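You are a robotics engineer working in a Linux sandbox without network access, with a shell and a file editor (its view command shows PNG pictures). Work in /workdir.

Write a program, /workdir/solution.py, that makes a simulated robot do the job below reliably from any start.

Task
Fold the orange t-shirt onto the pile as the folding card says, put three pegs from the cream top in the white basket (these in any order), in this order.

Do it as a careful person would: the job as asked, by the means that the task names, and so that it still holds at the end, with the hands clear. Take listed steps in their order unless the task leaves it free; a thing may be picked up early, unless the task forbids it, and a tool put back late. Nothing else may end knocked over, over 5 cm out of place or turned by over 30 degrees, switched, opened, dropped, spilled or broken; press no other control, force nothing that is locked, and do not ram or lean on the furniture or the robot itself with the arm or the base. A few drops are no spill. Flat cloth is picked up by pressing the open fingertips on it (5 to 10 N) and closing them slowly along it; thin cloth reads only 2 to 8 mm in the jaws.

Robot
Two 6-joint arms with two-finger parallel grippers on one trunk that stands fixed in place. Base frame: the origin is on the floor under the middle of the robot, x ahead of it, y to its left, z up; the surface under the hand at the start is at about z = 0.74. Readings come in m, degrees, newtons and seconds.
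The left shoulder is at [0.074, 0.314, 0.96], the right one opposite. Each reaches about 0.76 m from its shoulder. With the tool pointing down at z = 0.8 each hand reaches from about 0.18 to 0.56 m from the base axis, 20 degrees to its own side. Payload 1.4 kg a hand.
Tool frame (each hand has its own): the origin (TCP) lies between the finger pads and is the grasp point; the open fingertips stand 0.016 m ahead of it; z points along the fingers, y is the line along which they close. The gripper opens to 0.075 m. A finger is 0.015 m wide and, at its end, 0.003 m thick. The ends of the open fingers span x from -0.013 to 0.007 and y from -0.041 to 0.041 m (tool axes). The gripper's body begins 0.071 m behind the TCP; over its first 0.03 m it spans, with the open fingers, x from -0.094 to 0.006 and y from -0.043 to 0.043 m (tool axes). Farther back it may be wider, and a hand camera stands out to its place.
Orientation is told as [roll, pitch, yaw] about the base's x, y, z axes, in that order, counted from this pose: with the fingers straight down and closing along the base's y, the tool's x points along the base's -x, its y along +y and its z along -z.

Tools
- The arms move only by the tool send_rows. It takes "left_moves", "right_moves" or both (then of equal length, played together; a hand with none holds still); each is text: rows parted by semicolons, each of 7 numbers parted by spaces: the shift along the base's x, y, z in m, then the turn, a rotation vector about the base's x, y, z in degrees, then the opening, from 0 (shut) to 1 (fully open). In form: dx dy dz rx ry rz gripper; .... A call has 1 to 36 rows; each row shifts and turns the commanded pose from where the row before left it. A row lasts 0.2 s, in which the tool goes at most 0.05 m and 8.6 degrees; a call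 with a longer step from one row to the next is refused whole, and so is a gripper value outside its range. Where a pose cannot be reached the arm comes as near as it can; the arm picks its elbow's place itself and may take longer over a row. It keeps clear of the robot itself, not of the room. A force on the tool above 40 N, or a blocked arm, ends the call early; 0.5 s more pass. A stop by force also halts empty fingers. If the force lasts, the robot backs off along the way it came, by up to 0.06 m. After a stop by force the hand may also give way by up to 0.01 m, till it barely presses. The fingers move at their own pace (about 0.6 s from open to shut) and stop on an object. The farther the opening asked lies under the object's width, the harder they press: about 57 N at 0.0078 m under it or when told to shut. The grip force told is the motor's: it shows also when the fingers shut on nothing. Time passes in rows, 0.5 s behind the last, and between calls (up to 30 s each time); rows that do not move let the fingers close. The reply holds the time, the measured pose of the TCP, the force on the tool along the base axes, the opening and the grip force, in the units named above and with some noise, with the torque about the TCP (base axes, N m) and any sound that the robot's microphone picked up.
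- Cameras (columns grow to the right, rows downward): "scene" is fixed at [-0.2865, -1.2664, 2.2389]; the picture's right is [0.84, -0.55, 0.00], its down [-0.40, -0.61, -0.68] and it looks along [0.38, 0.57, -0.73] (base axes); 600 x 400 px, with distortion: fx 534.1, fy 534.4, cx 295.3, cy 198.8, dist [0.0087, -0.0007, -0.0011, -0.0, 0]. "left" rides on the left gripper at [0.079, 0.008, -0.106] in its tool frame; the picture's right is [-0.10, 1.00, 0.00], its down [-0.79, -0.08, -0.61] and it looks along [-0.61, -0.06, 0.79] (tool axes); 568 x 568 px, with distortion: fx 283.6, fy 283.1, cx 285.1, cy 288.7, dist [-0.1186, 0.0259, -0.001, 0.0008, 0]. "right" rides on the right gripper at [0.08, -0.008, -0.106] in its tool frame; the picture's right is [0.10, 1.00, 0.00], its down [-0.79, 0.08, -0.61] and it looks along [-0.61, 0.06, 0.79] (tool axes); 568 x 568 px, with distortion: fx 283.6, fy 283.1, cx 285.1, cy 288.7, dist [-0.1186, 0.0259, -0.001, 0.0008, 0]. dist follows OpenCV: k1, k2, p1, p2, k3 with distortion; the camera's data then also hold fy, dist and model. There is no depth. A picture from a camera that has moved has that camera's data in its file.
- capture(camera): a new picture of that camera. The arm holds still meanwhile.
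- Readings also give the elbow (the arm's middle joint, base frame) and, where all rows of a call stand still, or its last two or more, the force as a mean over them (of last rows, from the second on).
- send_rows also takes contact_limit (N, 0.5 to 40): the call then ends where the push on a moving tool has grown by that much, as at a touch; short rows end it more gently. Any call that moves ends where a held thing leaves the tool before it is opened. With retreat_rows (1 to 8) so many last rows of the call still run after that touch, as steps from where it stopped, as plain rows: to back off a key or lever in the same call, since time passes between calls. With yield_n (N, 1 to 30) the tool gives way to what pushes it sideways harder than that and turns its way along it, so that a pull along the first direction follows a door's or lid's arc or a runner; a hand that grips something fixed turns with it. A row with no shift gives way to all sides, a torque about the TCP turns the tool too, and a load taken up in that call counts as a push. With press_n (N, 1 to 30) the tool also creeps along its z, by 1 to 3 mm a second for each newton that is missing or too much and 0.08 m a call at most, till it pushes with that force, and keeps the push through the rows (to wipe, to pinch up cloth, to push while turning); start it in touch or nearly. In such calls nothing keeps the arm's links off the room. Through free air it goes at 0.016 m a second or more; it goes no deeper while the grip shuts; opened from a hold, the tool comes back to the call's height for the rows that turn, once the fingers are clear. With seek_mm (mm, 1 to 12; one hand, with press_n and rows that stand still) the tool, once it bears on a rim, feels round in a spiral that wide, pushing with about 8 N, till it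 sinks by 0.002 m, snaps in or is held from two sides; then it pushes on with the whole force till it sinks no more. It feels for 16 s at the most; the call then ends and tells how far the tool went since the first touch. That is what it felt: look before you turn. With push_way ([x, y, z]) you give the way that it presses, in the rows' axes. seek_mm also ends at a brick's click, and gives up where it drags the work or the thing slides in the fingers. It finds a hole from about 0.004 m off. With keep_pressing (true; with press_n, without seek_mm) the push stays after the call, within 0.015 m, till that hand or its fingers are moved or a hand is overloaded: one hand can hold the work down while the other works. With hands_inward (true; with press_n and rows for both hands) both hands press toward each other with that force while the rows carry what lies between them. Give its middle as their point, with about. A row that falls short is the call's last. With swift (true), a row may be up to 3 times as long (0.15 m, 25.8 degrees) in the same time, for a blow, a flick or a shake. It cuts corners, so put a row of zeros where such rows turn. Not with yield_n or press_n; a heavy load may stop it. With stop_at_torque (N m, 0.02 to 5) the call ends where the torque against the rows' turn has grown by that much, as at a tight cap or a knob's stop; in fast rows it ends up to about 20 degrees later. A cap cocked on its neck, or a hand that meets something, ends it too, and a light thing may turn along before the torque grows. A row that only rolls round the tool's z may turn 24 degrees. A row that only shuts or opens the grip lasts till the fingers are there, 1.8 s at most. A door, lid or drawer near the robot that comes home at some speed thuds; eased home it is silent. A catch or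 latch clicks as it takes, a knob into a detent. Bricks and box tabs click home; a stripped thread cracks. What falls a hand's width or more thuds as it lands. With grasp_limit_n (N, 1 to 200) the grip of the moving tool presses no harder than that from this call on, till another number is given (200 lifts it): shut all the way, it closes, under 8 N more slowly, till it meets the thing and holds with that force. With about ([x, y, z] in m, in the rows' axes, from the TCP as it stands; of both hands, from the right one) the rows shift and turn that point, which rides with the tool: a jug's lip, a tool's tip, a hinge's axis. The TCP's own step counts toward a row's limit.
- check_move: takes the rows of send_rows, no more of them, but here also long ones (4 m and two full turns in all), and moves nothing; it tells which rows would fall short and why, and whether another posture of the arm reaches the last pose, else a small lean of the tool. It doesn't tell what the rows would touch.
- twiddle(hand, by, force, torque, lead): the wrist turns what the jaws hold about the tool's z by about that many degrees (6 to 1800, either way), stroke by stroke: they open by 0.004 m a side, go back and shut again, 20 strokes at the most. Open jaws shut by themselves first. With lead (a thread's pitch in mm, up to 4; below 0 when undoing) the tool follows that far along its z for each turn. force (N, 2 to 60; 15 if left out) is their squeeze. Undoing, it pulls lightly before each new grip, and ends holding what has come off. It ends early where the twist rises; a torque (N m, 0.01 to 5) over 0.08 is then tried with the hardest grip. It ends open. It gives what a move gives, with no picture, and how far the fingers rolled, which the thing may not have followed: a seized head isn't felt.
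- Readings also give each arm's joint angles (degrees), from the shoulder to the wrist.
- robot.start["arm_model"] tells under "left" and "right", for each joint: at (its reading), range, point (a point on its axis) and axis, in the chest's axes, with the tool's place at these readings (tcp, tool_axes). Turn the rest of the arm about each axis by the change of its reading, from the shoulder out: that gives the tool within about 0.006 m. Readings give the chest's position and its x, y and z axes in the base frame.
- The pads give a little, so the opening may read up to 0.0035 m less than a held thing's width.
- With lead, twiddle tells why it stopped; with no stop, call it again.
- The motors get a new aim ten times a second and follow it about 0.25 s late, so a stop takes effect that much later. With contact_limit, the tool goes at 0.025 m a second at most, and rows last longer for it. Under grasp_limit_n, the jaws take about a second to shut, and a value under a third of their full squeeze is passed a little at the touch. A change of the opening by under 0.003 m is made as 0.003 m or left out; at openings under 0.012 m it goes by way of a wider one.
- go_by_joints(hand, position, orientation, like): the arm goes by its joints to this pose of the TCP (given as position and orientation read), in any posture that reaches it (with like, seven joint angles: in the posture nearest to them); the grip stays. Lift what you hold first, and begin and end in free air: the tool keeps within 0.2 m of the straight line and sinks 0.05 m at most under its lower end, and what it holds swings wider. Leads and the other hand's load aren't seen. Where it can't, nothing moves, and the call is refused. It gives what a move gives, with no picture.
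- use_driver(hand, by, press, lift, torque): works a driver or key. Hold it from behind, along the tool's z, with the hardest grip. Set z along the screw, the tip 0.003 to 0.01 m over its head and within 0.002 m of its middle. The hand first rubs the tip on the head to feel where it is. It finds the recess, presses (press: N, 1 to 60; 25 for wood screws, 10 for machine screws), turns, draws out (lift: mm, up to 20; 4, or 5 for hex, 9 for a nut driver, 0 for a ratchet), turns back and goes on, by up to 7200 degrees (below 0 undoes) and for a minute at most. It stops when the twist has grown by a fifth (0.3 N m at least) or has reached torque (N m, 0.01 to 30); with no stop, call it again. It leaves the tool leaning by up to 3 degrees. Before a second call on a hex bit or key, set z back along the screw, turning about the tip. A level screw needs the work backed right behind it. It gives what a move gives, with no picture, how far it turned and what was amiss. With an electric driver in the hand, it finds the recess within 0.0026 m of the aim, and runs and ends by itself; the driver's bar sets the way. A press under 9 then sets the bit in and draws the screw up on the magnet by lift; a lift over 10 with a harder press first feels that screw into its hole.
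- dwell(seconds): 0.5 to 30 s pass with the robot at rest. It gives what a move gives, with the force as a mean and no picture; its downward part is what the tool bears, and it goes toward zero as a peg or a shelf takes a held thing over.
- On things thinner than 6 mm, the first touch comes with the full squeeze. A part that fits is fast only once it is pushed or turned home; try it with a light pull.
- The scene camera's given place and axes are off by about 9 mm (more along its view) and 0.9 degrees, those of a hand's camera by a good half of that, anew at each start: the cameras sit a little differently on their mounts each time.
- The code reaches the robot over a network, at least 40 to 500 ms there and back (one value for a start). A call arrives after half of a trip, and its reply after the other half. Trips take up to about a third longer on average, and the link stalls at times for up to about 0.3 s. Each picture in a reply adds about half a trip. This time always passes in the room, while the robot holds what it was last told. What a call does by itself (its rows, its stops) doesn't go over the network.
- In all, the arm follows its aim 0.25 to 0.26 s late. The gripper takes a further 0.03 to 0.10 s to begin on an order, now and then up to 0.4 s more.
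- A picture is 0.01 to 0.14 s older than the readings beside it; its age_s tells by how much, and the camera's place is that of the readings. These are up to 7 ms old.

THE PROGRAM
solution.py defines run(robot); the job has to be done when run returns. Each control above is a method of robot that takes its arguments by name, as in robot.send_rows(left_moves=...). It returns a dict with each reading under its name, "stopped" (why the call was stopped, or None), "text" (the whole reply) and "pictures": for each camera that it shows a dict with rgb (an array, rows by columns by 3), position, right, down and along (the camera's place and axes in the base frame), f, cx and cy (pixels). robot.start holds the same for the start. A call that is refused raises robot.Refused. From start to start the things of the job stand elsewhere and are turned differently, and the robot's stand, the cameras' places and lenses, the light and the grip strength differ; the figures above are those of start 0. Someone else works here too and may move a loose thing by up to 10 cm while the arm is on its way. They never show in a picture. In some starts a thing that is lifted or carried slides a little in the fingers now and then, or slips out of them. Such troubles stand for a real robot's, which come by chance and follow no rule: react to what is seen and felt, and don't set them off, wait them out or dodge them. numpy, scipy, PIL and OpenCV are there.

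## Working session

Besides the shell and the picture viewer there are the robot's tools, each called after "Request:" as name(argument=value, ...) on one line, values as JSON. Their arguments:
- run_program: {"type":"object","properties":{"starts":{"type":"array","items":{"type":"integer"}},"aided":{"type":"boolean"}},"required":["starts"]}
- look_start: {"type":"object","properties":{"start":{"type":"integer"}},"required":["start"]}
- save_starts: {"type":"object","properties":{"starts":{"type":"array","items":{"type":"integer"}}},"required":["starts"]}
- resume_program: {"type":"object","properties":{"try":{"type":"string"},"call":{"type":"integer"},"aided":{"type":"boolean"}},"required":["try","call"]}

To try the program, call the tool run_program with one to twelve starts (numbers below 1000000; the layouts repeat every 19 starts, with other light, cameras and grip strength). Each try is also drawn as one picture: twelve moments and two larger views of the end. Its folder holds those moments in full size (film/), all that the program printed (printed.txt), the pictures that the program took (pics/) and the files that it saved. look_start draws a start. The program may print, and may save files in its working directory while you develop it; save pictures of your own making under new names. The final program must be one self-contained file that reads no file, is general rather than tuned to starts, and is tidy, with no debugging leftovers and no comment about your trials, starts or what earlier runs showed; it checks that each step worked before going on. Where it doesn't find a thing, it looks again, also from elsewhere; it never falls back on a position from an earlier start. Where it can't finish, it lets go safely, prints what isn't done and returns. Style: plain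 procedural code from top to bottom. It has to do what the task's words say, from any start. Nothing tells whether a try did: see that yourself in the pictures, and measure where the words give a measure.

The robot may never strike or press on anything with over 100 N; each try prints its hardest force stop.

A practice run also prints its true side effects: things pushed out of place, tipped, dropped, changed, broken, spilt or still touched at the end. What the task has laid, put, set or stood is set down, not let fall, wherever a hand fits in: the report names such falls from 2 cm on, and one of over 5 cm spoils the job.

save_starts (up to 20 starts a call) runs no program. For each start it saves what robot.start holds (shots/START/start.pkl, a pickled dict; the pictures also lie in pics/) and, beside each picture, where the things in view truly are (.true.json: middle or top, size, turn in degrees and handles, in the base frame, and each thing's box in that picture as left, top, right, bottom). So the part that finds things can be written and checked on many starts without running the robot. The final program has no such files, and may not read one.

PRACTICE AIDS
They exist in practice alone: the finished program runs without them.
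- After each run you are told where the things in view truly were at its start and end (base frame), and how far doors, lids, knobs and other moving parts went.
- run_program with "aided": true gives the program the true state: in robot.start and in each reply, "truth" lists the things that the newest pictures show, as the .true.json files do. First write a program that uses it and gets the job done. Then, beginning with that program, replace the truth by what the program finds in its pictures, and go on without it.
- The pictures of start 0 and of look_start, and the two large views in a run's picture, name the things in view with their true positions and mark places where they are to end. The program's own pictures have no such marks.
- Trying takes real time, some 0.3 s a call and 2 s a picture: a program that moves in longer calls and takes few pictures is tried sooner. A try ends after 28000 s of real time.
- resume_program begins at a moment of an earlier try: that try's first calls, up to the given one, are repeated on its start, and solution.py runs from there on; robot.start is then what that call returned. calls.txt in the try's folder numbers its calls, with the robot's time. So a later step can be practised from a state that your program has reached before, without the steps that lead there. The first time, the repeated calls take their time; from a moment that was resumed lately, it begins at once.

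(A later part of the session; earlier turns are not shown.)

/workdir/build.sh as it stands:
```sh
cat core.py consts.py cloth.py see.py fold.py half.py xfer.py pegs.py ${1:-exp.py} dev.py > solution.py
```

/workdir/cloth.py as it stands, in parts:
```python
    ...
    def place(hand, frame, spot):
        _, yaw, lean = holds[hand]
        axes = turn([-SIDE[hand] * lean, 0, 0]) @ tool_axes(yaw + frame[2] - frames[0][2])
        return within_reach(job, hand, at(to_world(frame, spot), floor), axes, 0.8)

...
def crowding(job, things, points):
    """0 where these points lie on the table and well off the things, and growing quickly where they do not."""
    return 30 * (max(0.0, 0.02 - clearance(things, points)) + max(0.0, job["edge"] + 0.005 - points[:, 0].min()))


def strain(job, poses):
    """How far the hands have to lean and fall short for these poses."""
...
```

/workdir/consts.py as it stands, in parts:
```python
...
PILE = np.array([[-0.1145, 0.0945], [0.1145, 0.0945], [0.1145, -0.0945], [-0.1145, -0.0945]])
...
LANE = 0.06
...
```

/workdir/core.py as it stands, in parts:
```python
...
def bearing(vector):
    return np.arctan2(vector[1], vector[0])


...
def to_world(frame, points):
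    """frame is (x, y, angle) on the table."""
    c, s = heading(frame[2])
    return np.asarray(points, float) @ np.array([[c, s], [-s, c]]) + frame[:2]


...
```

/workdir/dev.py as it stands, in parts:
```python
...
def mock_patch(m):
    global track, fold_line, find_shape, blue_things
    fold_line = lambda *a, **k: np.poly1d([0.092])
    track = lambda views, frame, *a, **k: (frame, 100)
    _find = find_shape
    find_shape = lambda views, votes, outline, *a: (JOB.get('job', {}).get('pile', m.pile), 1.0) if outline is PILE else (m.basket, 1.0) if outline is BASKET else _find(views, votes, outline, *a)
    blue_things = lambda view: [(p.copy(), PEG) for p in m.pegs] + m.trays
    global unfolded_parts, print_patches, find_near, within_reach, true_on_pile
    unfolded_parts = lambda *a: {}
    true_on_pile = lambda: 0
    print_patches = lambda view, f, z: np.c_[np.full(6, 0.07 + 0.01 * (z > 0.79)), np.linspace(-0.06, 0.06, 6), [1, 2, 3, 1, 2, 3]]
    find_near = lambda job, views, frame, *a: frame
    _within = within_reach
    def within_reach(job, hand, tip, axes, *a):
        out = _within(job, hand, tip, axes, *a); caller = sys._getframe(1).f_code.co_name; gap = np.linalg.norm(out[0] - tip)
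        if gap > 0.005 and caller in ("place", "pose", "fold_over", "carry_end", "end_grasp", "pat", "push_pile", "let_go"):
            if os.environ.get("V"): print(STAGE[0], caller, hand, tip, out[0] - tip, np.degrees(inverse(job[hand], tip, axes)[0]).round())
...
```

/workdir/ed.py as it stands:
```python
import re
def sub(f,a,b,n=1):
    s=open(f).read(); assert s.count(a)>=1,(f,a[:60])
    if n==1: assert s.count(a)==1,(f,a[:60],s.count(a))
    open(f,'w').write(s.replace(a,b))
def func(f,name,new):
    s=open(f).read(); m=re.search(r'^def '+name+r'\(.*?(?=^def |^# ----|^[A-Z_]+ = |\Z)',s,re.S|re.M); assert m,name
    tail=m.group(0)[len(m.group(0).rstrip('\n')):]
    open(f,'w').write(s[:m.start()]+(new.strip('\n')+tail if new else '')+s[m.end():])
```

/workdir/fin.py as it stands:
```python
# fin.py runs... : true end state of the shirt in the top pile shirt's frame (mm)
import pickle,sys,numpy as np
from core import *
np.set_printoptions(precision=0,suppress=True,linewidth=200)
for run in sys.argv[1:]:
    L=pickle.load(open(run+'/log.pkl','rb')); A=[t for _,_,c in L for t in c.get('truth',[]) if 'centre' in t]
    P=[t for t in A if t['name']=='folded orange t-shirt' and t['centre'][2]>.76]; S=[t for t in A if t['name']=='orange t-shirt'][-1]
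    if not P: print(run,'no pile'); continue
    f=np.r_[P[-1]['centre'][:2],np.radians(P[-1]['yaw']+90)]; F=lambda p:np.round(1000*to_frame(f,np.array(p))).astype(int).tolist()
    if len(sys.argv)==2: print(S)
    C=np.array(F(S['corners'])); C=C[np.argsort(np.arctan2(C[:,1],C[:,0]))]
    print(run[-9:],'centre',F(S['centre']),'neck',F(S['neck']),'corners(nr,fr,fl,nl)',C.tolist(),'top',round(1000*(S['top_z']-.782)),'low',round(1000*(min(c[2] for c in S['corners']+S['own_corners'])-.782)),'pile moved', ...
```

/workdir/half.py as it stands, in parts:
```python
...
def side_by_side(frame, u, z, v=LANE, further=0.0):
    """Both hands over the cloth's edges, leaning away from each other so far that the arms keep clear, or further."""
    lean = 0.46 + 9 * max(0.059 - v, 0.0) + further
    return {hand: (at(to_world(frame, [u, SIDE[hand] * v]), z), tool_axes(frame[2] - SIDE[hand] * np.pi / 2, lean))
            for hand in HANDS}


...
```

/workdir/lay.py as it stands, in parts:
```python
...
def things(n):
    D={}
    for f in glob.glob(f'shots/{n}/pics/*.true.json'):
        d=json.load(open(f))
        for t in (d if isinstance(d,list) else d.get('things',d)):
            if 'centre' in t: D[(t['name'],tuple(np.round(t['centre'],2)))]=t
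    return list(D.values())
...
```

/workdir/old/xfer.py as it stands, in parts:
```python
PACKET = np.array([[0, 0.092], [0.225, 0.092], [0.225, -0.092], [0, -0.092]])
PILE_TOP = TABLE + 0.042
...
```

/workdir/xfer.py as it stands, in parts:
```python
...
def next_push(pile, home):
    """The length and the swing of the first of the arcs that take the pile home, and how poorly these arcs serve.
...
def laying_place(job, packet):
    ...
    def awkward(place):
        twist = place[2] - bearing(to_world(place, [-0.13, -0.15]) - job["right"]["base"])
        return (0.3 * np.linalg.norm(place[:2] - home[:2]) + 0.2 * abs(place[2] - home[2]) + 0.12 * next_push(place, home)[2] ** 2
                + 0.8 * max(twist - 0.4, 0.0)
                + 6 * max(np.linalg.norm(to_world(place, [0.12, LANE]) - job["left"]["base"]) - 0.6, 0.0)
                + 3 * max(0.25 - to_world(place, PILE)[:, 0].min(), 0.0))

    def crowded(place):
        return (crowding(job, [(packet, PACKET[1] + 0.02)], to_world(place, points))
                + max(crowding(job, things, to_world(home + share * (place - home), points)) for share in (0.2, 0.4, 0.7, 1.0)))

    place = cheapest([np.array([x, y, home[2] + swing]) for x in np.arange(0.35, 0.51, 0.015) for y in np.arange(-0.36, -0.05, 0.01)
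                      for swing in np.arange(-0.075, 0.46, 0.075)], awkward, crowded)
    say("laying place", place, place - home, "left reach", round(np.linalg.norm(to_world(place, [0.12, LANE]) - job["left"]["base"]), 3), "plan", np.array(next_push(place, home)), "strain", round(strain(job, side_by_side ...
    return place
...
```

```bash
cd /workdir && (V=1 G='laying|cheapest' python3 mock.py 15 > /tmp/m1.txt 2>&1 &  V=1 G='laying|cheapest' python3 mock.py 7 > /tmp/m2.txt 2>&1; wait); cat /tmp/m1.txt /tmp/m2.txt | cut -c1-200; python3 - <<'EOF'
from lay import things
for n in (7,15,14,2):
    print(n,[(t['name'][:8],t['centre'][:2]) for t in things(n) if 'centre' in t and t['name']!='cream top'])
EOF
```

```text
cheapest 0.9849999999999994 [ 0.39   -0.02    3.3416] 0.9849999999999994
cheapest 0.6245085993510989 [ 0.38   -0.26    0.1745] 0.6245085993510989
laying place [ 0.38   -0.26    0.1745] [-0.071  0.371  0.   ] left reach 0.643 plan [0.1259 0.019  0.1095] strain 0.26
turned carry_end left [ 0.2349 -0.096   0.756 ] [0.01 0.   0.  ] [ 67.  38. 115.  -1.  86. -14.]
turned carry_end left [ 0.2348 -0.0955  0.7797] [0.008 0.    0.   ] [ 66.  34. 114.   4.  85. -14.]
turned carry_end left [ 0.2347 -0.095   0.8034] [0.006 0.    0.   ] [ 66.  31. 113.   9.  84. -15.]
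end carry_end right [ 0.2675 -0.3132  0.987 ] [ 0.0251 -0.0062 -0.0022] [ -14.   -5.  106.   90.   66. -113.]
end carry_end right [ 0.2591 -0.3305  0.987 ] [ 0.0314 -0.0104 -0.0034] [ -19.   -4.  106.   92.   67. -112.]
end carry_end right [ 0.2508 -0.3478  0.987 ] [ 0.0365 -0.0153 -0.0049] [ -23.   -3.  105.   94.   68. -112.]
end carry_end right [ 0.2508 -0.3478  0.987 ] [ 0.0365 -0.0153 -0.0049] [ -23.   -3.  105.   94.   68. -112.]
Not done well: a part of the t-shirt sticks out from the pile.
start 15 t 330.4 cpu 32 {'turned.arms': -53, 'end.arms': -26} SHORT {('turned', 'carry_end', 'left'): 10, ('end', 'carry_end', 'right'): 40}
cheapest 1.1599999999999997 [ 0.4    -0.06    3.3416] 1.1599999999999997
cheapest 1.0674948362959458 [ 0.485  -0.28    0.1745] 1.0674948362959458
laying place [ 0.485  -0.28    0.1745] [-0.071  0.303  0.   ] left reach 0.731 plan [0.1037 0.0717 0.4159] strain 1.06
Not done well: a part of the t-shirt sticks out from the pile.
start 7 t 337.0 cpu 34 {'turned.arms': -26, 'round0.white ba': -3, 'end.arms': -26} SHORT {}
7 [('orange t', [0.564, -0.191]), ('peg', [0.373, -0.571]), ('peg', [0.348, 0.297]), ('peg', [0.34, 0.18]), ('folded o', [0.556, -0.583]), ('white ba', [0.552, 0.199]), ('folded o', [0.555, -0.574]), ('blue scr', [0.38, -0.81])]
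15 [('orange t', [0.465, -0.242]), ('peg', [0.266, 0.106]), ('peg', [0.346, 0.393]), ('peg', [0.243, -0.619]), ('white ba', [0.447, 0.218]), ('folded o', [0.451, -0.631]), ('folded o', [0.451, -0.621])]
14 [('orange t', [0.564, -0.179]), ('peg', [0.351, -0.554]), ('peg', [0.375, 0.275]), ('peg', [0.361, 0.157]), ('folded o', [0.555, -0.605]), ('folded o', [0.554, -0.596]), ('white ba', [0.573, 0.258]), ('blue scr', [0.38, -0.81])]
2 [('orange t', [0.465, -0.279]), ('peg', [0.271, -0.639]), ('peg', [0.444, 0.275]), ('peg', [0.324, 0.097])]
```

```bash
cd /workdir && python3 - <<'EOF'
from ed import *
sub('xfer.py','''    def crowded(place):
        return (crowding(job, [(packet, PACKET[1] + 0.02)], to_world(place, points))
                + max(crowding(job, things, to_world(home + share * (place - home), points)) for share in (0.2, 0.4, 0.7, 1.0)))
''','''    def crowded(place):
        cost = (crowding(job, [(packet, PACKET[1] + 0.02)], to_world(place, points))
                + max(crowding(job, things, to_world(home + share * (place - home), points)) for share in (0.2, 0.4, 0.7, 1.0)))
        if cost < 1:
            cost += sum(np.clip(strain(job, side_by_side(place, u, PILE_TOP + z)) - 0.55, 0, 0.5) for u, z in ((-0.14, 0.2), (0.11, 0.02)))
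        return cost
''')
sub('dev.py','''    unfolded_parts = lambda *a: {}''','''    global check_laid
    unfolded_parts = check_laid = lambda *a: {}''')
EOF
sh build.sh; (G='laying' python3 mock.py 15 5 2 > /tmp/m1.txt 2>&1 &  G='laying' python3 mock.py 7 14 16 > /tmp/m2.txt 2>&1; wait); cat /tmp/m1.txt /tmp/m2.txt | cut -c1-200
```

```text
laying place [ 0.44   -0.25    0.0995] [-0.011  0.381 -0.075] left reach 0.687 plan [ 0.1271 -0.1145  0.8109] strain 0.48
laying place [ 0.41  -0.25   0.075] [-0.04   0.37   0.075] left reach 0.669 plan [0.1241 0.0648 0.5343] strain 0.4
laying place [ 0.425 -0.28   0.   ] [-0.025  0.4    0.   ] left reach 0.711 plan [0.1336 0.0816 0.4701] strain 0.58
start 15 t 331.1 cpu 67 {'turned.arms': -53, 'end.arms': -26} SHORT {('turned', 'carry_end', 'left'): 10}
start 5 t 355.7 cpu 36 {'turned.arms': -49, 'end.arms': -26, 'pegs.table': -12} SHORT {('near', 'fold_over', 'right'): 6, ('turned', 'carry_end', 'left'): 8}
start 2 t 352.7 cpu 43 {'turned.arms': -29, 'end.arms': -26, 'pegs.table': -13} SHORT {('near', 'fold_over', 'left'): 6, ('turned', 'carry_end', 'left'): 12}
laying place [ 0.455  -0.29    0.2495] [-0.101  0.293  0.075] left reach 0.706 plan [0.1033 0.1279 0.8921] strain 0.56
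laying place [ 0.47   -0.22    0.1693] [-0.085  0.385 -0.075] left reach 0.68 plan [0.1314 0.0404 0.194 ] strain 0.44
laying place [ 0.5   -0.17   0.066] [0.018 0.336 0.45 ] left reach 0.686 plan [ 0.1122 -0.0234  1.205 ] strain 0.52
start 7 t 337.7 cpu 108 {'turned.arms': -26, 'round0.white ba': -3, 'end.arms': -26} SHORT {}
start 14 t 333.0 cpu 24 {'far.white ba': 3, 'turned.arms': -26, 'end.arms': -26} SHORT {}
start 16 t 346.5 cpu 17 {'turned.arms': -26, 'end.arms': -26} SHORT {}
```

```bash
cd /workdir && python3 - <<'EOF'
from ed import *
sub('xfer.py','''        cost = (crowding(job, [(packet, PACKET[1] + 0.02)], to_world(place, points))
                + max(crowding(job, things, to_world(home + share * (place - home), points)) for share in (0.2, 0.4, 0.7, 1.0)))
        if cost < 1:
            cost += sum(np.clip(strain(job, side_by_side(place, u, PILE_TOP + z)) - 0.55, 0, 0.5) for u, z in ((-0.14, 0.2), (0.11, 0.02)))
        return cost
''','''        return (crowding(job, [(packet, PACKET[1] + 0.02)], to_world(place, points))
                + max(crowding(job, things, to_world(home + share * (place - home), points)) for share in (0.2, 0.4, 0.7, 1.0)))
''')
sub('xfer.py','''        twist = place[2] - bearing(to_world(place, [-0.13, -0.15]) - job["right"]["base"])
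        return (0.3 * np.linalg.norm(place[:2] - home[:2]) + 0.2 * abs(place[2] - home[2]) + 0.12 * next_push(place, home)[2] ** 2
                + 0.8 * max(twist - 0.4, 0.0)
                + 6 * max(np.linalg.norm(to_world(place, [0.12, LANE]) - job["left"]["base"]) - 0.6, 0.0)
                + 3 * max(0.25 - to_world(place, PILE)[:, 0].min(), 0.0))
''','''        twist = place[2] - bearing(to_world(place, [-0.13, -0.15]) - job["right"]["base"])
        near = np.linalg.norm(to_world(place, [-0.14, -LANE]) - job["right"]["base"])
        far = np.linalg.norm(to_world(place, [0.12, LANE]) - job["left"]["base"])
        return (0.3 * np.linalg.norm(place[:2] - home[:2]) + 0.2 * abs(place[2] - home[2]) + 0.12 * next_push(place, home)[2] ** 2
                + 0.8 * max(twist - 0.4, 0.0) + 10 * max(0.228 - near, 0.0) + 6 * max(far - 0.6, 0.0) + 12 * max(far - 0.7, 0.0)
                + 3 * max(0.25 - to_world(place, PILE)[:, 0].min(), 0.0))
''')
EOF
sh build.sh; (G='laying' python3 mock.py 15 5 2 > /tmp/m1.txt 2>&1 &  G='laying' python3 mock.py 7 14 16 > /tmp/m2.txt 2>&1; wait); cat /tmp/m1.txt /tmp/m2.txt | cut -c1-200
```

```text
laying place [ 0.41   -0.25    0.1745] [-0.041  0.381  0.   ] left reach 0.656 plan [ 0.1277 -0.0879  0.5066] strain 0.32
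laying place [ 0.41  -0.24   0.225] [-0.04   0.38   0.225] left reach 0.642 plan [ 0.1274 -0.0901  0.5144] strain 0.26
laying place [ 0.41 -0.27  0.15] [-0.04  0.41  0.15] left reach 0.674 plan [ 0.1373 -0.0243  0.3573] strain 0.38
start 15 t 327.9 cpu 21 {'turned.arms': -53, 'end.arms': -26} SHORT {('turned', 'carry_end', 'left'): 10}
start 5 t 353.7 cpu 38 {'turned.arms': -49, 'end.arms': -26, 'pegs.table': -12} SHORT {('near', 'fold_over', 'right'): 6, ('turned', 'carry_end', 'left'): 8}
start 2 t 349.9 cpu 24 {'turned.arms': -29, 'end.arms': -26, 'pegs.table': -13} SHORT {('near', 'fold_over', 'left'): 6, ('turned', 'carry_end', 'left'): 12}
laying place [ 0.44   -0.29    0.2495] [-0.116  0.293  0.075] left reach 0.696 plan [0.105  0.1861 1.225 ] strain 0.5
laying place [ 0.44   -0.23    0.2443] [-0.115  0.375  0.   ] left reach 0.654 plan [0.1307 0.0695 0.4006] strain 0.3
laying place [ 0.5   -0.17   0.066] [0.018 0.336 0.45 ] left reach 0.686 plan [ 0.1122 -0.0234  1.205 ] strain 0.52
start 7 t 330.3 cpu 26 {'turned.arms': -26, 'round0.white ba': -3, 'end.arms': -26} SHORT {}
start 14 t 334.6 cpu 19 {'far.white ba': 3, 'turned.arms': -26, 'end.arms': -26} SHORT {}
start 16 t 346.5 cpu 17 {'turned.arms': -26, 'end.arms': -26} SHORT {}
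```

Request:
run_program(starts=[25,30,53,46,70,71], aided=true)

```text
start 25: the program ran to its end; ended at 399 s after 232 calls; force stops 0; side effects: none; picture: runs/026_start25/film.png
truly, at the start (base frame, m): orange t-shirt middle [0.515, -0.092, 0.742], its own corners (two of the hem, then the upper outer ends) [[0.336, 0.131, 0.742], [0.669, 0.149, 0.742], [0.774, -0.193, 0.743], [0.269, -0.22, 0.743]], the middle of its top edge [0.526, -0.294, 0.742], 100% lying open; peg middle [0.309, 0.382, 0.746], turned 22.0 degrees; white basket top [0.54, 0.329, 0.744], turned -117.0 degrees; peg middle [0.285, -0.509, 0.746], turned 80.0 degrees; peg middle [0.395, 0.499, 0.746], turned 17.0 degrees; folded orange t-shirt middle [0.466, -0.457, 0.771], turned -110.0 degrees; folded orange t-shirt middle [0.464, -0.451, 0.75], turned -113.0 degrees; white basket middle [0.54, 0.329, 0.765], turned -117.0 degrees; blue scrap tray middle [0.33, -0.71, 0.751], turned -90.0 degrees
truly, at the end (base frame, m): orange t-shirt middle [0.46, -0.447, 0.792], its own corners (two of the hem, then the upper outer ends) [[0.582, -0.451, 0.797], [0.556, -0.492, 0.805], [0.493, -0.416, 0.792], [0.452, -0.488, 0.794]], the middle of its top edge [0.542, -0.475, 0.796], 27% lying open; peg middle [0.523, 0.343, 0.75], turned 6.0 degrees; white basket top [0.538, 0.332, 0.744], turned -117.0 degrees; peg middle [0.535, 0.295, 0.75], turned 22.0 degrees; peg middle [0.509, 0.39, 0.75], turned -167.0 degrees; folded orange t-shirt middle [0.464, -0.442, 0.771], turned -104.0 degrees; folded orange t-shirt middle [0.462, -0.443, 0.75], turned -107.0 degrees; white basket middle [0.538, 0.332, 0.765], turned -117.0 degrees; blue scrap tray middle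 [0.33, -0.71, 0.751], turned -90.0 degrees

start 30: the program ran to its end; ended at 401 s after 226 calls; force stops 0; side effects: none; picture: runs/026_start30/film.png
truly, at the start (base frame, m): orange t-shirt middle [0.515, 0.071, 0.742], its own corners (two of the hem, then the upper outer ends) [[0.671, -0.168, 0.742], [0.338, -0.153, 0.742], [0.268, 0.198, 0.743], [0.773, 0.174, 0.743]], the middle of its top edge [0.525, 0.274, 0.742], 100% lying open; peg middle [0.447, 0.621, 0.746], turned -82.0 degrees; white basket top [0.514, 0.453, 0.744], turned -89.0 degrees; peg middle [0.529, -0.557, 0.746], turned -172.0 degrees; peg middle [0.279, 0.522, 0.746], turned -57.0 degrees; blue scrap tray middle [0.33, -0.56, 0.751], turned -90.0 degrees; new wheel middle [0.315, -0.695, 0.75], turned -90.0 degrees; folded orange t-shirt middle [0.473, -0.306, 0.771], turned -101.0 degrees; folded orange t-shirt middle [0.471, -0.306, 0.75], turned -104.0 degrees; folding card middle [0.753, -0.358, 0.881], turned -90.0 degrees; white basket middle [0.514, 0.453, 0.765], turned -89.0 degrees; gumball machine leaflet middle [0.729, -0.765, 0.873], turned -90.0 degrees
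truly, at the end (base frame, m): orange t-shirt middle [0.464, -0.305, 0.792], its own corners (two of the hem, then the upper outer ends) [[0.585, -0.303, 0.805], [0.58, -0.361, 0.793], [0.463, -0.271, 0.794], [0.485, -0.311, 0.787]], the middle of its top edge [0.547, -0.321, 0.788], 29% lying open; peg middle [0.517, 0.456, 0.75], turned -162.0 degrees; white basket top [0.515, 0.452, 0.744], turned -89.0 degrees; peg middle [0.474, 0.496, 0.75], turned -155.0 degrees; peg middle [0.549, 0.414, 0.75], turned -166.0 degrees; folded orange t-shirt middle [0.47, -0.302, 0.771], turned -98.0 degrees; folded orange t-shirt middle [0.469, -0.306, 0.75], turned -100.0 degrees; white basket middle [0.515, 0.452, 0.765], turned -89.0 degrees; blue scrap tray middle [0.33, -0.56, 0.751], turned -90.0 degrees

start 53: the program ran to its end; ended at 304 s after 167 calls; force stops 0; side effects: none; picture: runs/026_start53/film.png
truly, at the start (base frame, m): orange t-shirt middle [0.465, -0.242, 0.742], its own corners (two of the hem, then the upper outer ends) [[0.293, -0.014, 0.742], [0.626, -0.006, 0.742], [0.72, -0.35, 0.743], [0.215, -0.362, 0.743]], the middle of its top edge [0.47, -0.444, 0.742], 100% lying open; peg middle [0.266, 0.106, 0.746], turned -37.0 degrees; white basket top [0.447, 0.218, 0.744], turned -84.0 degrees; peg middle [0.346, 0.393, 0.746], turned 134.0 degrees; peg middle [0.243, -0.619, 0.746], turned 123.0 degrees; white basket middle [0.447, 0.218, 0.765], turned -84.0 degrees; folded orange t-shirt middle [0.451, -0.631, 0.771], turned -80.0 degrees; folded orange t-shirt middle [0.451, -0.621, 0.75], turned -83.0 degrees
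truly, at the end (base frame, m): orange t-shirt middle [0.45, -0.652, 0.794], its own corners (two of the hem, then the upper outer ends) [[0.567, -0.569, 0.798], [0.582, -0.659, 0.8], [0.452, -0.605, 0.787], [0.472, -0.685, 0.794]], the middle of its top edge [0.485, -0.715, 0.802], 29% lying open; peg middle [0.266, 0.106, 0.746], turned -37.0 degrees; white basket top [0.447, 0.218, 0.744], turned -84.0 degrees; peg middle [0.346, 0.393, 0.746], turned 134.0 degrees; peg middle [0.243, -0.619, 0.746], turned 123.0 degrees; white basket middle [0.447, 0.218, 0.765], turned -84.0 degrees; folded orange t-shirt middle [0.462, -0.628, 0.771], turned -84.0 degrees; folded orange t-shirt middle [0.46, -0.614, 0.75], turned -84.0 degrees
Not done: the t-shirt is not folded onto the pile and the pegs are not in the basket, as the t-shirt does not lie on the pile with its print up.

start 46: the program ran to its end; ended at 482 s after 235 calls; force stops 0; side effects: none; picture: runs/026_start46/film.png
truly, at the start (base frame, m): orange t-shirt middle [0.465, 0.008, 0.742], its own corners (two of the hem, then the upper outer ends) [[0.289, 0.233, 0.742], [0.622, 0.247, 0.742], [0.722, -0.096, 0.743], [0.218, -0.117, 0.743]], the middle of its top edge [0.474, -0.194, 0.742], 100% lying open; peg middle [0.415, 0.588, 0.746], turned -40.0 degrees; white basket top [0.421, 0.401, 0.744], turned -86.0 degrees; peg middle [0.446, -0.617, 0.746], turned -135.0 degrees; peg middle [0.249, 0.39, 0.746], turned 150.0 degrees; folded orange t-shirt middle [0.38, -0.346, 0.771], turned -76.0 degrees; folded orange t-shirt middle [0.379, -0.337, 0.75], turned -78.0 degrees; blue scrap tray middle [0.28, -0.61, 0.751], turned -90.0 degrees; white basket middle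 [0.421, 0.401, 0.765], turned -86.0 degrees; folding card middle [0.7, -0.368, 0.881], turned -91.0 degrees; new wheel middle [0.265, -0.745, 0.75], turned -90.0 degrees
truly, at the end (base frame, m): orange t-shirt middle [0.377, -0.341, 0.793], its own corners (two of the hem, then the upper outer ends) [[0.475, -0.291, 0.798], [0.482, -0.351, 0.8], [0.408, -0.345, 0.786], [0.386, -0.365, 0.802]], the middle of its top edge [0.472, -0.337, 0.794], 27% lying open; peg middle [0.42, 0.407, 0.75], turned 15.0 degrees; white basket top [0.421, 0.404, 0.744], turned -86.0 degrees; peg middle [0.426, 0.357, 0.75], turned -149.0 degrees; peg middle [0.367, 0.436, 0.75], turned -111.0 degrees; folded orange t-shirt middle [0.383, -0.34, 0.771], turned -80.0 degrees; folded orange t-shirt middle [0.383, -0.335, 0.75], turned -83.0 degrees; white basket middle [0.421, 0.404, 0.765], turned -86.0 degrees; blue scrap tray middle [0.28, -0.61, 0.751], turned -90.0 degrees; folding card middle [0.7, -0.368, 0.881], turned -91.0 degrees

start 70: the program ran to its end; ended at 526 s after 259 calls; force stops 1, the hardest at 40 N; side effects: none; picture: runs/026_start70/film.png
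truly, at the start (base frame, m): orange t-shirt middle [0.464, -0.129, 0.742], its own corners (two of the hem, then the upper outer ends) [[0.66, -0.337, 0.742], [0.33, -0.381, 0.742], [0.199, -0.049, 0.743], [0.699, 0.018, 0.743]], the middle of its top edge [0.437, 0.072, 0.742], 100% lying open; peg middle [0.236, 0.353, 0.746], turned 96.0 degrees; white basket top [0.479, 0.278, 0.744], turned -71.0 degrees; peg middle [0.292, -0.524, 0.746], turned -60.0 degrees; peg middle [0.58, 0.479, 0.746], turned -53.0 degrees; folded orange t-shirt middle [0.474, -0.547, 0.771], turned -93.0 degrees; folded orange t-shirt middle [0.472, -0.546, 0.75], turned -95.0 degrees; white basket middle [0.479, 0.278, 0.765], turned -71.0 degrees; blue scrap tray middle [0.28, -0.76, 0.751], turned -90.0 degrees
truly, at the end (base frame, m): orange t-shirt middle [0.473, -0.538, 0.795], its own corners (two of the hem, then the upper outer ends) [[0.577, -0.566, 0.805], [0.578, -0.571, 0.799], [0.487, -0.55, 0.801], [0.485, -0.561, 0.799]], the middle of its top edge [0.559, -0.569, 0.8], 24% lying open; peg middle [0.474, 0.286, 0.75], turned 180.0 degrees; white basket top [0.479, 0.279, 0.744], turned -71.0 degrees; peg middle [0.461, 0.236, 0.75], turned 170.0 degrees; peg middle [0.484, 0.327, 0.75], turned 4.0 degrees; white basket middle [0.479, 0.279, 0.765], turned -71.0 degrees; folded orange t-shirt middle [0.472, -0.534, 0.771], turned -95.0 degrees; folded orange t-shirt middle [0.47, -0.54, 0.75], turned -97.0 degrees; blue scrap tray middle [0.28, -0.76, 0.751], turned -90.0 degrees

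start 71: the program ran to its end; ended at 454 s after 259 calls; force stops 1, the hardest at 40 N; side effects: none; picture: runs/026_start71/film.png
truly, at the start (base frame, m): orange t-shirt middle [0.564, -0.179, 0.742], its own corners (two of the hem, then the upper outer ends) [[0.774, -0.372, 0.742], [0.448, -0.44, 0.742], [0.293, -0.118, 0.743], [0.787, -0.015, 0.743]], the middle of its top edge [0.522, 0.019, 0.742], 100% lying open; peg middle [0.351, -0.554, 0.746], turned 69.0 degrees; white basket top [0.573, 0.258, 0.744], turned -124.0 degrees; peg middle [0.375, 0.275, 0.746], turned -159.0 degrees; peg middle [0.361, 0.157, 0.746], turned -86.0 degrees; white basket middle [0.573, 0.258, 0.765], turned -124.0 degrees
truly, at the end (base frame, m): orange t-shirt middle [0.584, -0.637, 0.792], its own corners (two of the hem, then the upper outer ends) [[0.704, -0.603, 0.798], [0.699, -0.675, 0.78], [0.587, -0.598, 0.804], [0.618, -0.623, 0.788]], the middle of its top edge [0.677, -0.626, 0.794], 27% lying open; peg middle [0.557, 0.273, 0.75], turned 174.0 degrees; white basket top [0.565, 0.264, 0.744], turned -128.0 degrees; peg middle [0.531, 0.32, 0.75], turned 0.0 degrees; peg middle [0.557, 0.225, 0.75], turned 169.0 degrees; white basket middle [0.565, 0.264, 0.765], turned -128.0 degrees; folded orange t-shirt middle [0.557, -0.585, 0.75], turned -86.0 degrees; folded orange t-shirt middle [0.562, -0.631, 0.771], turned -85.0 degrees
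Not done well: a part of the t-shirt sticks out from the pile.
```

```bash
cd /workdir; python3 fin.py runs/026_*; python3 ctop.py v/a.png 6 0.0012 packet:right,round0:right,end:right,end:left,done,patted runs/026_*
```

```text
6_start25 centre [-3, -6] neck [84, -13] corners(nr,fr,fl,nl) [[-102, -85], [106, -93], [125, 67], [-91, 91]] top 28 low 4 pile moved [-2. 15.] 6.0
6_start30 centre [-6, -4] neck [79, -8] corners(nr,fr,fl,nl) [[-96, -97], [117, -86], [120, 85], [-98, 90]] top 30 low -7 pile moved [-3.  4.] 3.0
6_start46 centre [-6, 0] neck [88, -13] corners(nr,fr,fl,nl) [[-100, -87], [96, -89], [107, 94], [-98, 97]] top 38 low 4 pile moved [3. 6.] -4.0
6_start53 centre [-14, -23] neck [14, -89] corners(nr,fr,fl,nl) [[-76, -113], [122, -78], [104, 101], [-104, 63]] top 46 low -3 pile moved [11.  3.] -4.0
6_start70 centre [1, -4] neck [90, -27] corners(nr,fr,fl,nl) [[-99, -69], [107, -90], [122, 57], [-70, 87]] top 34 low 3 pile moved [-2. 13.] -2.0
6_start71 centre [21, -8] neck [115, -5] corners(nr,fr,fl,nl) [[-77, -95], [126, -96], [137, 51], [-58, 88]] top 34 low -22 pile moved [  7. -26.] -9.0
```

View /workdir/v/a.png

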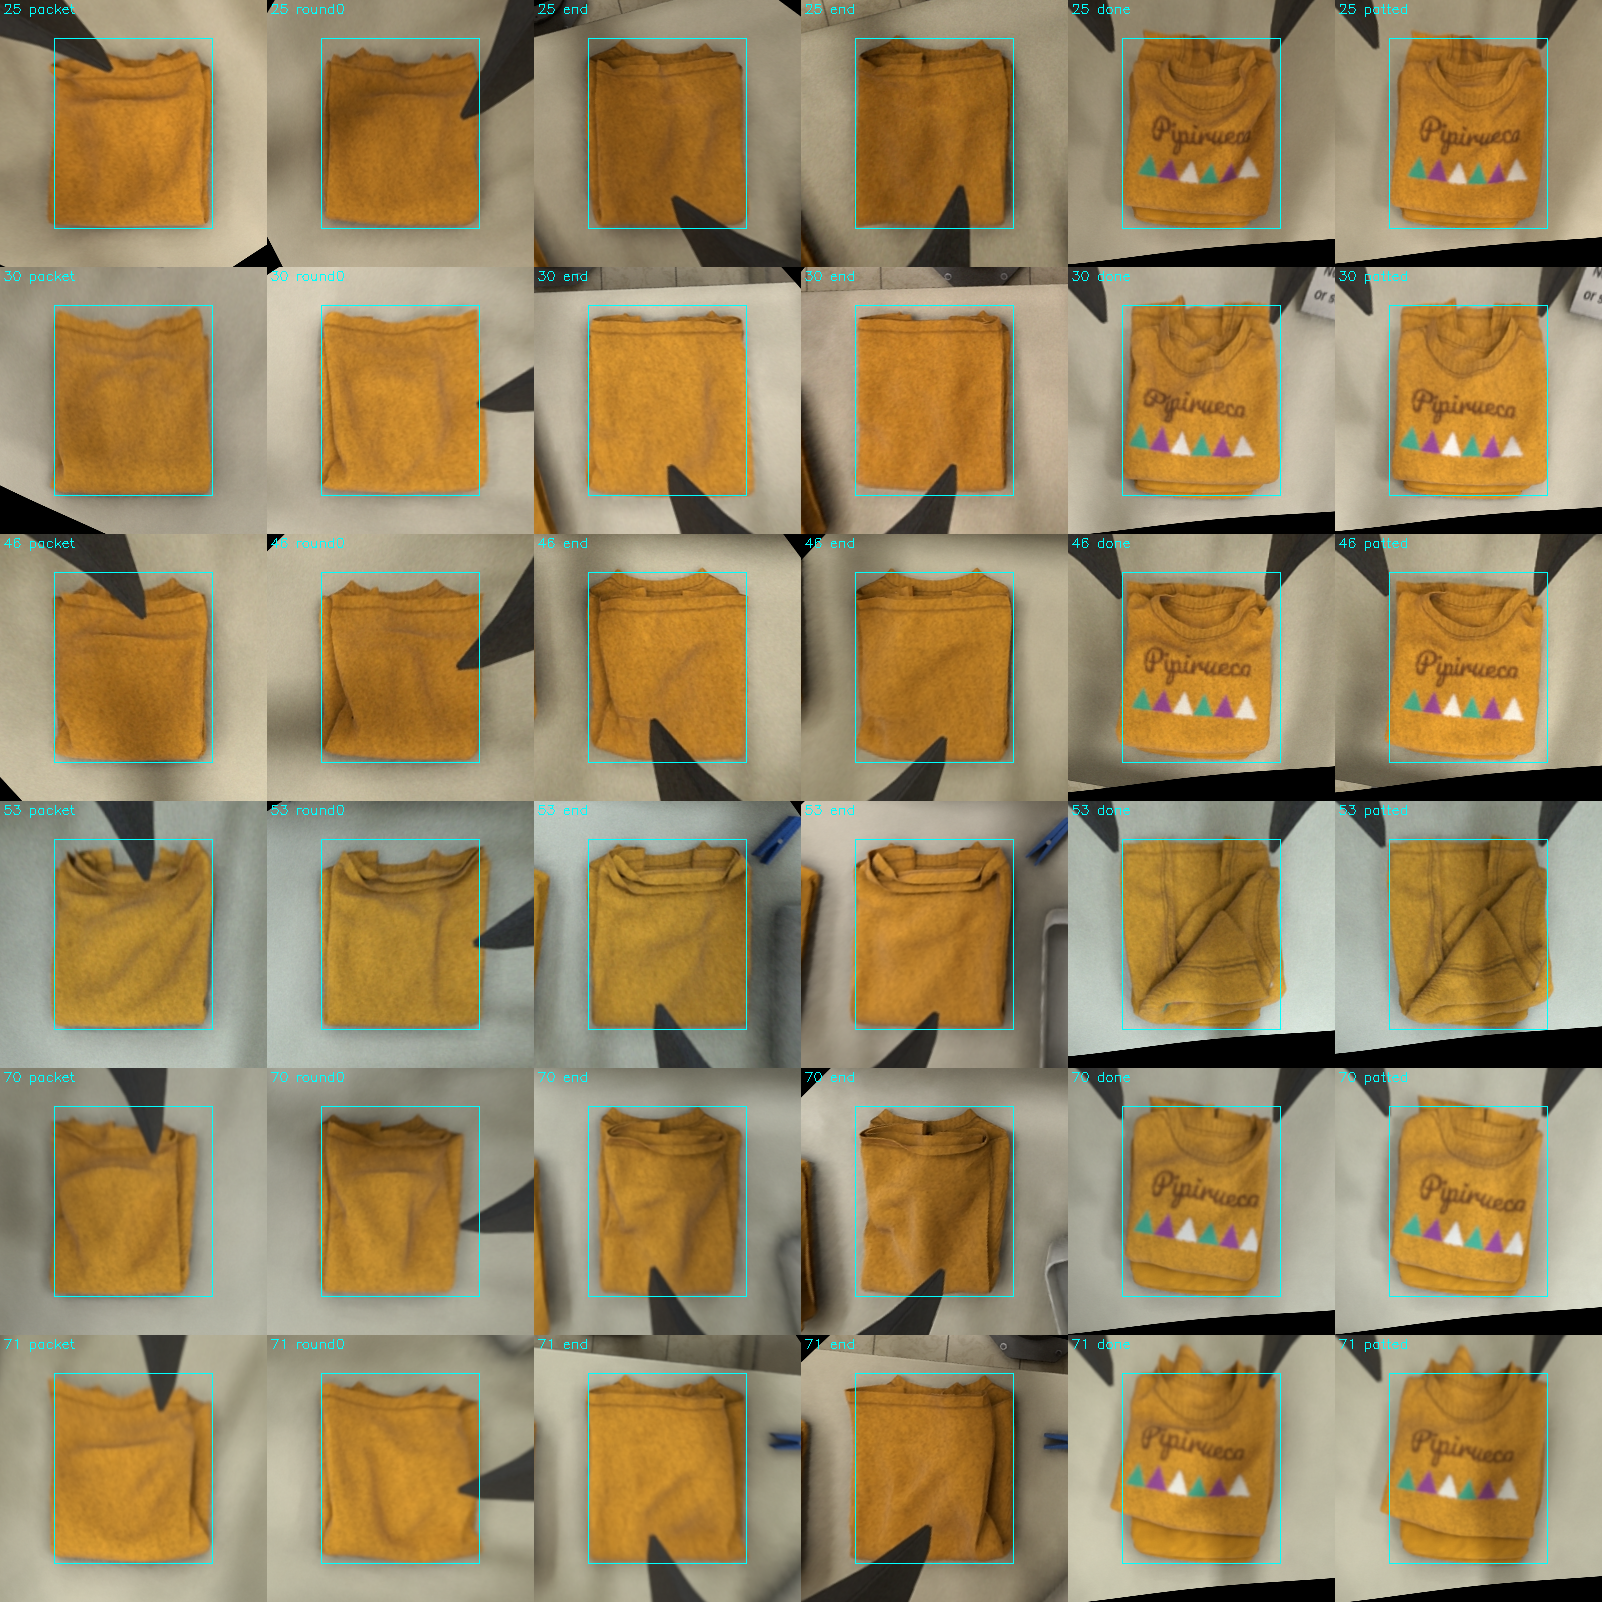

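```bash
cd /workdir && for d in runs/026_*; do echo "=== $d"; awk '/MARK turned/{f=1} /MARK patted/{f=0} f' $d/say.txt | grep -E "^(END|pinched|slack|NECK|half end|hanging|over|landed|DONE|laying|BOTH|WIDTH)" | sed -E 's/ rot \[[^]]*\]//g; s/array//g' | cut -c1-190; done
```

```text
=== runs/026_start25
WIDTH [0.1733 0.1841] [ 0.0003 -0.0006]
END 0.05835215343528587 {'left': ([-3.2418, -2.64  , -0.2049]), 'right': ([-1.4254,  0.3918,  3.8635])}
pinched [0.005, 0.0043] [56.0, 55.9] l [ 3.8 -2.6  0.9] r [ 3.4 -4.1 -1.1]
WIDTH [0.1986 0.1965] [ 0.001  -0.0031]
NECK [ 0.317  -0.0109] -0.010583641373284769
half end l [-5.3 -3.3  1.2] r [2.  3.5 3.9]
laying place [ 0.485  -0.19    0.0667] [0.0213 0.2578 0.45  ] left reach 0.686 plan [ 0.1293 -0.1191  1.2974] strain 0.52
BOTH [ 2.8894  0.426  36.6046]
WIDTH [0.1832 0.1853] [ 0.0005 -0.0011]
END 0.06113892714335829 {'left': ([-5.4686,  1.0546,  1.9877]), 'right': ([-7.7335, -3.2361,  1.735 ])}
pinched [0.0043, 0.0061] [47.5, 48.5] l [ 5.  -1.9  1.9] r [ 7.1 -0.2  1. ]
pinched [0.0043] [54.8] l [ 5.8 -1.7  2. ]
pinched [0.0054] [54.3] l [ 2.7 -0.7  1.5]
hanging [0.005, 0.0058] [53.3, 47.8]
over l [ 2.9 -3.2  4.6] r [1.1 3.1 0.7]
landed l [-2.5 -6.9  6.8] r [-3.2  3.3  5.1] ([-7.0, -6.0], -34, -45, 'top', 56)
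DONE ([-3.0, -6.0], -58, -50, 'top', 37)
=== runs/026_start30
WIDTH [0.1772 0.1896] [-0.0019  0.0013]
END 0.060691256455460446 {'left': ([-1.0307, -0.4275,  1.4782]), 'right': ([-0.8027, -0.2269,  0.7492])}
slack [(0.0065, 15.9)]
pinched [0.006, 0.0042] [22.3, 50.1] l [-1.6  3.7 -1.2] r [6.3 3.1 1.4]
WIDTH [0.1924 0.2049] [0.0067 0.0109]
NECK [0.3236 0.0087] -0.026081589064322397
half end l [-0.3 -2.6  2.4] r [-5.1  0.3  1.2]
laying place [ 0.485 -0.11   0.16 ] [-0.0001  0.1839  0.375 ] left reach 0.628 plan [ 0.092  -0.1558  1.0071] strain 0.3
BOTH [-1.8451 -3.7052 11.6688]
WIDTH [0.1806 0.1848] [-0.0004 -0.0003]
END 0.060358494530614995 {'left': ([-5.9566, -1.0588,  0.6587]), 'right': ([-2.9186, -1.019 ,  0.2858])}
slack [(0.0068, 23.5)]
pinched [0.0064, 0.0061] [35.2, 33.5] l [ 5.6  0.2 -1.3] r [2.8 2.5 2.1]
hanging [0.0061, 0.0059] [34.4, 32.3]
over l [ 0.5 -0.3 -3.1] r [-1.1  1.7  0.6]
landed l [-0.5 -2.9  6.8] r [-1.4  2.3  4.3] ([-11.0, -3.0], -2, 8, 'top', 52)
DONE ([-6.0, -3.0], 19, 3, 'top', 39)
=== runs/026_start46
WIDTH [0.1744 0.1865] [ 0.0005 -0.0009]
END 0.05922508262457811 {'left': ([-2.6639, -1.9984, -1.4665]), 'right': ([0.0941, 0.54  , 0.8456])}
slack [(0.0073, 10.9)]
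pinched [0.0043, 0.0046] [55.1, 55.1] l [ 0.2 -0.1 -1.6] r [ 0.7 -1.4 -1.3]
WIDTH [0.1838 0.184 ] [0.0066 0.0012]
NECK [ 0.3025 -0.0067] -0.027898979068435928
half end l [-1.4 -6.6  4.1] r [-0.5  6.7  3.7]
laying place [ 0.35   -0.17    0.1797] [-0.0164  0.1791 -0.075 ] left reach 0.557 plan [ 0.0899 -0.1426  1.0855] strain 0.0
BOTH [ 3.6925 -0.209  44.7017]
WIDTH [0.1874 0.1858] [-0.0009  0.0011]
END 0.06231809209174635 {'left': ([-9.4301, -4.9409, -1.3957]), 'right': ([-15.5167,  -7.7031,  -2.6858])}
slack [(0.0065, 21.3)]
pinched [0.0042, 0.0055] [54.9, 40.3] l [-1.4  0.3 -0.9] r [ 2.9  0.9 -1.8]
slack [(0.0074, 15.3)]
pinched [0.0064] [30.6] l [ 1.4  1.6 -0.8]
hanging [0.0062, 0.005] [29.7, 38.7]
over l [3.1 0.6 1.9] r [2.  6.6 0.1]
landed l [-0.3 -5.2  5.9] r [-5.2  5.5  2.8] ([-8.0, -1.0], 12, 11, 'top', 52)
DONE ([-6.0, -1.0], -5, 6, 'top', 41)
=== runs/026_start53
WIDTH [0.1805 0.1909] [ 0.0062 -0.0044]
END 0.06183608000403938 {'left': ([4.657 , 5.4101, 5.7431]), 'right': ([-9.9099, -9.0074, -7.9587])}
pinched [0.0, 0.0] [41.3, 38.2] l [ 0.7  0.6 -0.2] r [-0.2  0.5  0. ]
pinched [0.0062, 0.0058] [30.8, 54.1] l [1.7 1.5 0.9] r [ 4.2  1.4 -0.6]
WIDTH [0.1897 0.1838] [0.0036 0.0016]
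NECK [ 0.2963 -0.0037] 0.006861683159493537
half end l [-0.2 -2.5  3.2] r [5.8 5.4 3.6]
laying place [ 0.425  -0.25    0.0977] [-0.0171  0.378  -0.075 ] left reach 0.677 plan [ 0.1261 -0.0905  0.6765] strain 0.46
BOTH [ 0.1156  5.8359 52.9842]
WIDTH [0.1833 0.1962] [-0.0034  0.0046]
END 0.063 {'left': ([-3.58  , -3.0593, -2.6184]), 'right': ([-4.2947,  0.2371,  8.3719])}
slack [(0.0077, 22.0)]
pinched [0.0056, 0.007] [32.8, 25.8] l [ 6.5 -1.4  1.6] r [3.5 0.8 0.5]
hanging [0.0046, 0.0066] [53.3, 23.4]
over l [ 2.1 -4.3  2.7] r [1.1 3.4 1.8]
landed l [-3.2 -3.3  2.1] r [-1.6  1.8  4.8] ([-16.0, -17.0], 147, 161, 'top', 66)
DONE ([-14.0, -17.0], 162, 161, 'top', 65)
=== runs/026_start70
WIDTH [0.1522 0.1594] [ 0.0003 -0.0007]
END 0.055 {'left': ([-4.1966, -3.2577, -2.5226]), 'right': ([1.6878, 2.2483, 2.927 ])}
pinched [0.0058, 0.004] [56.6, 47.4] l [ 0.7  2.1 -0.9] r [ 2.2 -0.5 -0.7]
WIDTH [0.182  0.1806] [-0.0245 -0.0141]
NECK [0.3068 0.0109] 0.07984032738956465
half end l [-2.1 -3.5  2.1] r [-1.   5.7  5.8]
laying place [ 0.44   -0.2     0.1612] [-0.0337  0.3336  0.225 ] left reach 0.645 plan [ 0.1118 -0.0129  0.5989] strain 0.32
BOTH [-2.2689 -4.3703 45.1412]
WIDTH [0.1685 0.1678] [0.0052 0.0018]
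END 0.055 {'left': ([1.0165, 5.2068, 9.2909]), 'right': ([-10.0206,  -5.087 ,  -1.6122])}
pinched [0.0061, 0.0054] [51.5, 55.4] l [-2.2  1.9 -2.2] r [6.4 4.1 1. ]
hanging [0.0058, 0.0054] [50.5, 54.1]
over l [ 0.6 -2.6 -2.3] r [4.2 6.4 0.7]
landed l [-3.9 -5.7  2.8] r [0.1 3.8 5.7] ([-2.0, -1.0], -54, -151, 'top', 52)
DONE ([3.0, -1.0], -94, -157, 'top', 40)
=== runs/026_start71
WIDTH [0.1668 0.1749] [0.0173 0.0011]
END 0.055 {'left': ([0.3158, 4.188 , 4.879 ]), 'right': ([-5.102 , -1.3735,  0.6427])}
pinched [0.0051, 0.0041] [56.9, 59.4] l [-3.8  0.2  1.4] r [4.  3.5 1.5]
WIDTH [0.1981 0.1919] [-0.0016  0.0083]
NECK [0.3131 0.0247] 0.10518066304493973
half end l [-2.8 -7.2  5. ] r [-2.8  0.3  6. ]
laying place [ 0.455  -0.23    0.1659] [-0.0947  0.3671 -0.075 ] left reach 0.676 plan [0.1264 0.0908 0.4237] strain 0.44
BOTH [-1.6825 -2.4363 54.0553]
WIDTH [0.1928 0.1889] [-0.0021  0.0002]
END 0.063 {'left': ([-9.5283, -2.7009,  2.385 ]), 'right': ([-1.1817,  0.666 ,  3.1117])}
pinched [0.0048, 0.0076] [59.8, 47.7] l [-0.2  1.6 -2.1] r [8.7 4.2 3.6]
pinched [0.0046] [57.7] l [-3.1  4.1 -2. ]
pinched [0.0053] [57.2] l [-2.5  4.7 -1.9]
hanging [0.0051, 0.0074] [57.0, 46.3]
over l [ 1.2 -3.4 -4.9] r [1.  3.4 1.9]
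landed l [-3.1 -6.7  3.4] r [0.5 3.8 7.7] ([11.0, 1.0], -72, -130, 'top', 59)
DONE ([19.0, 0.0], -130, -125, 'top', 39)
```

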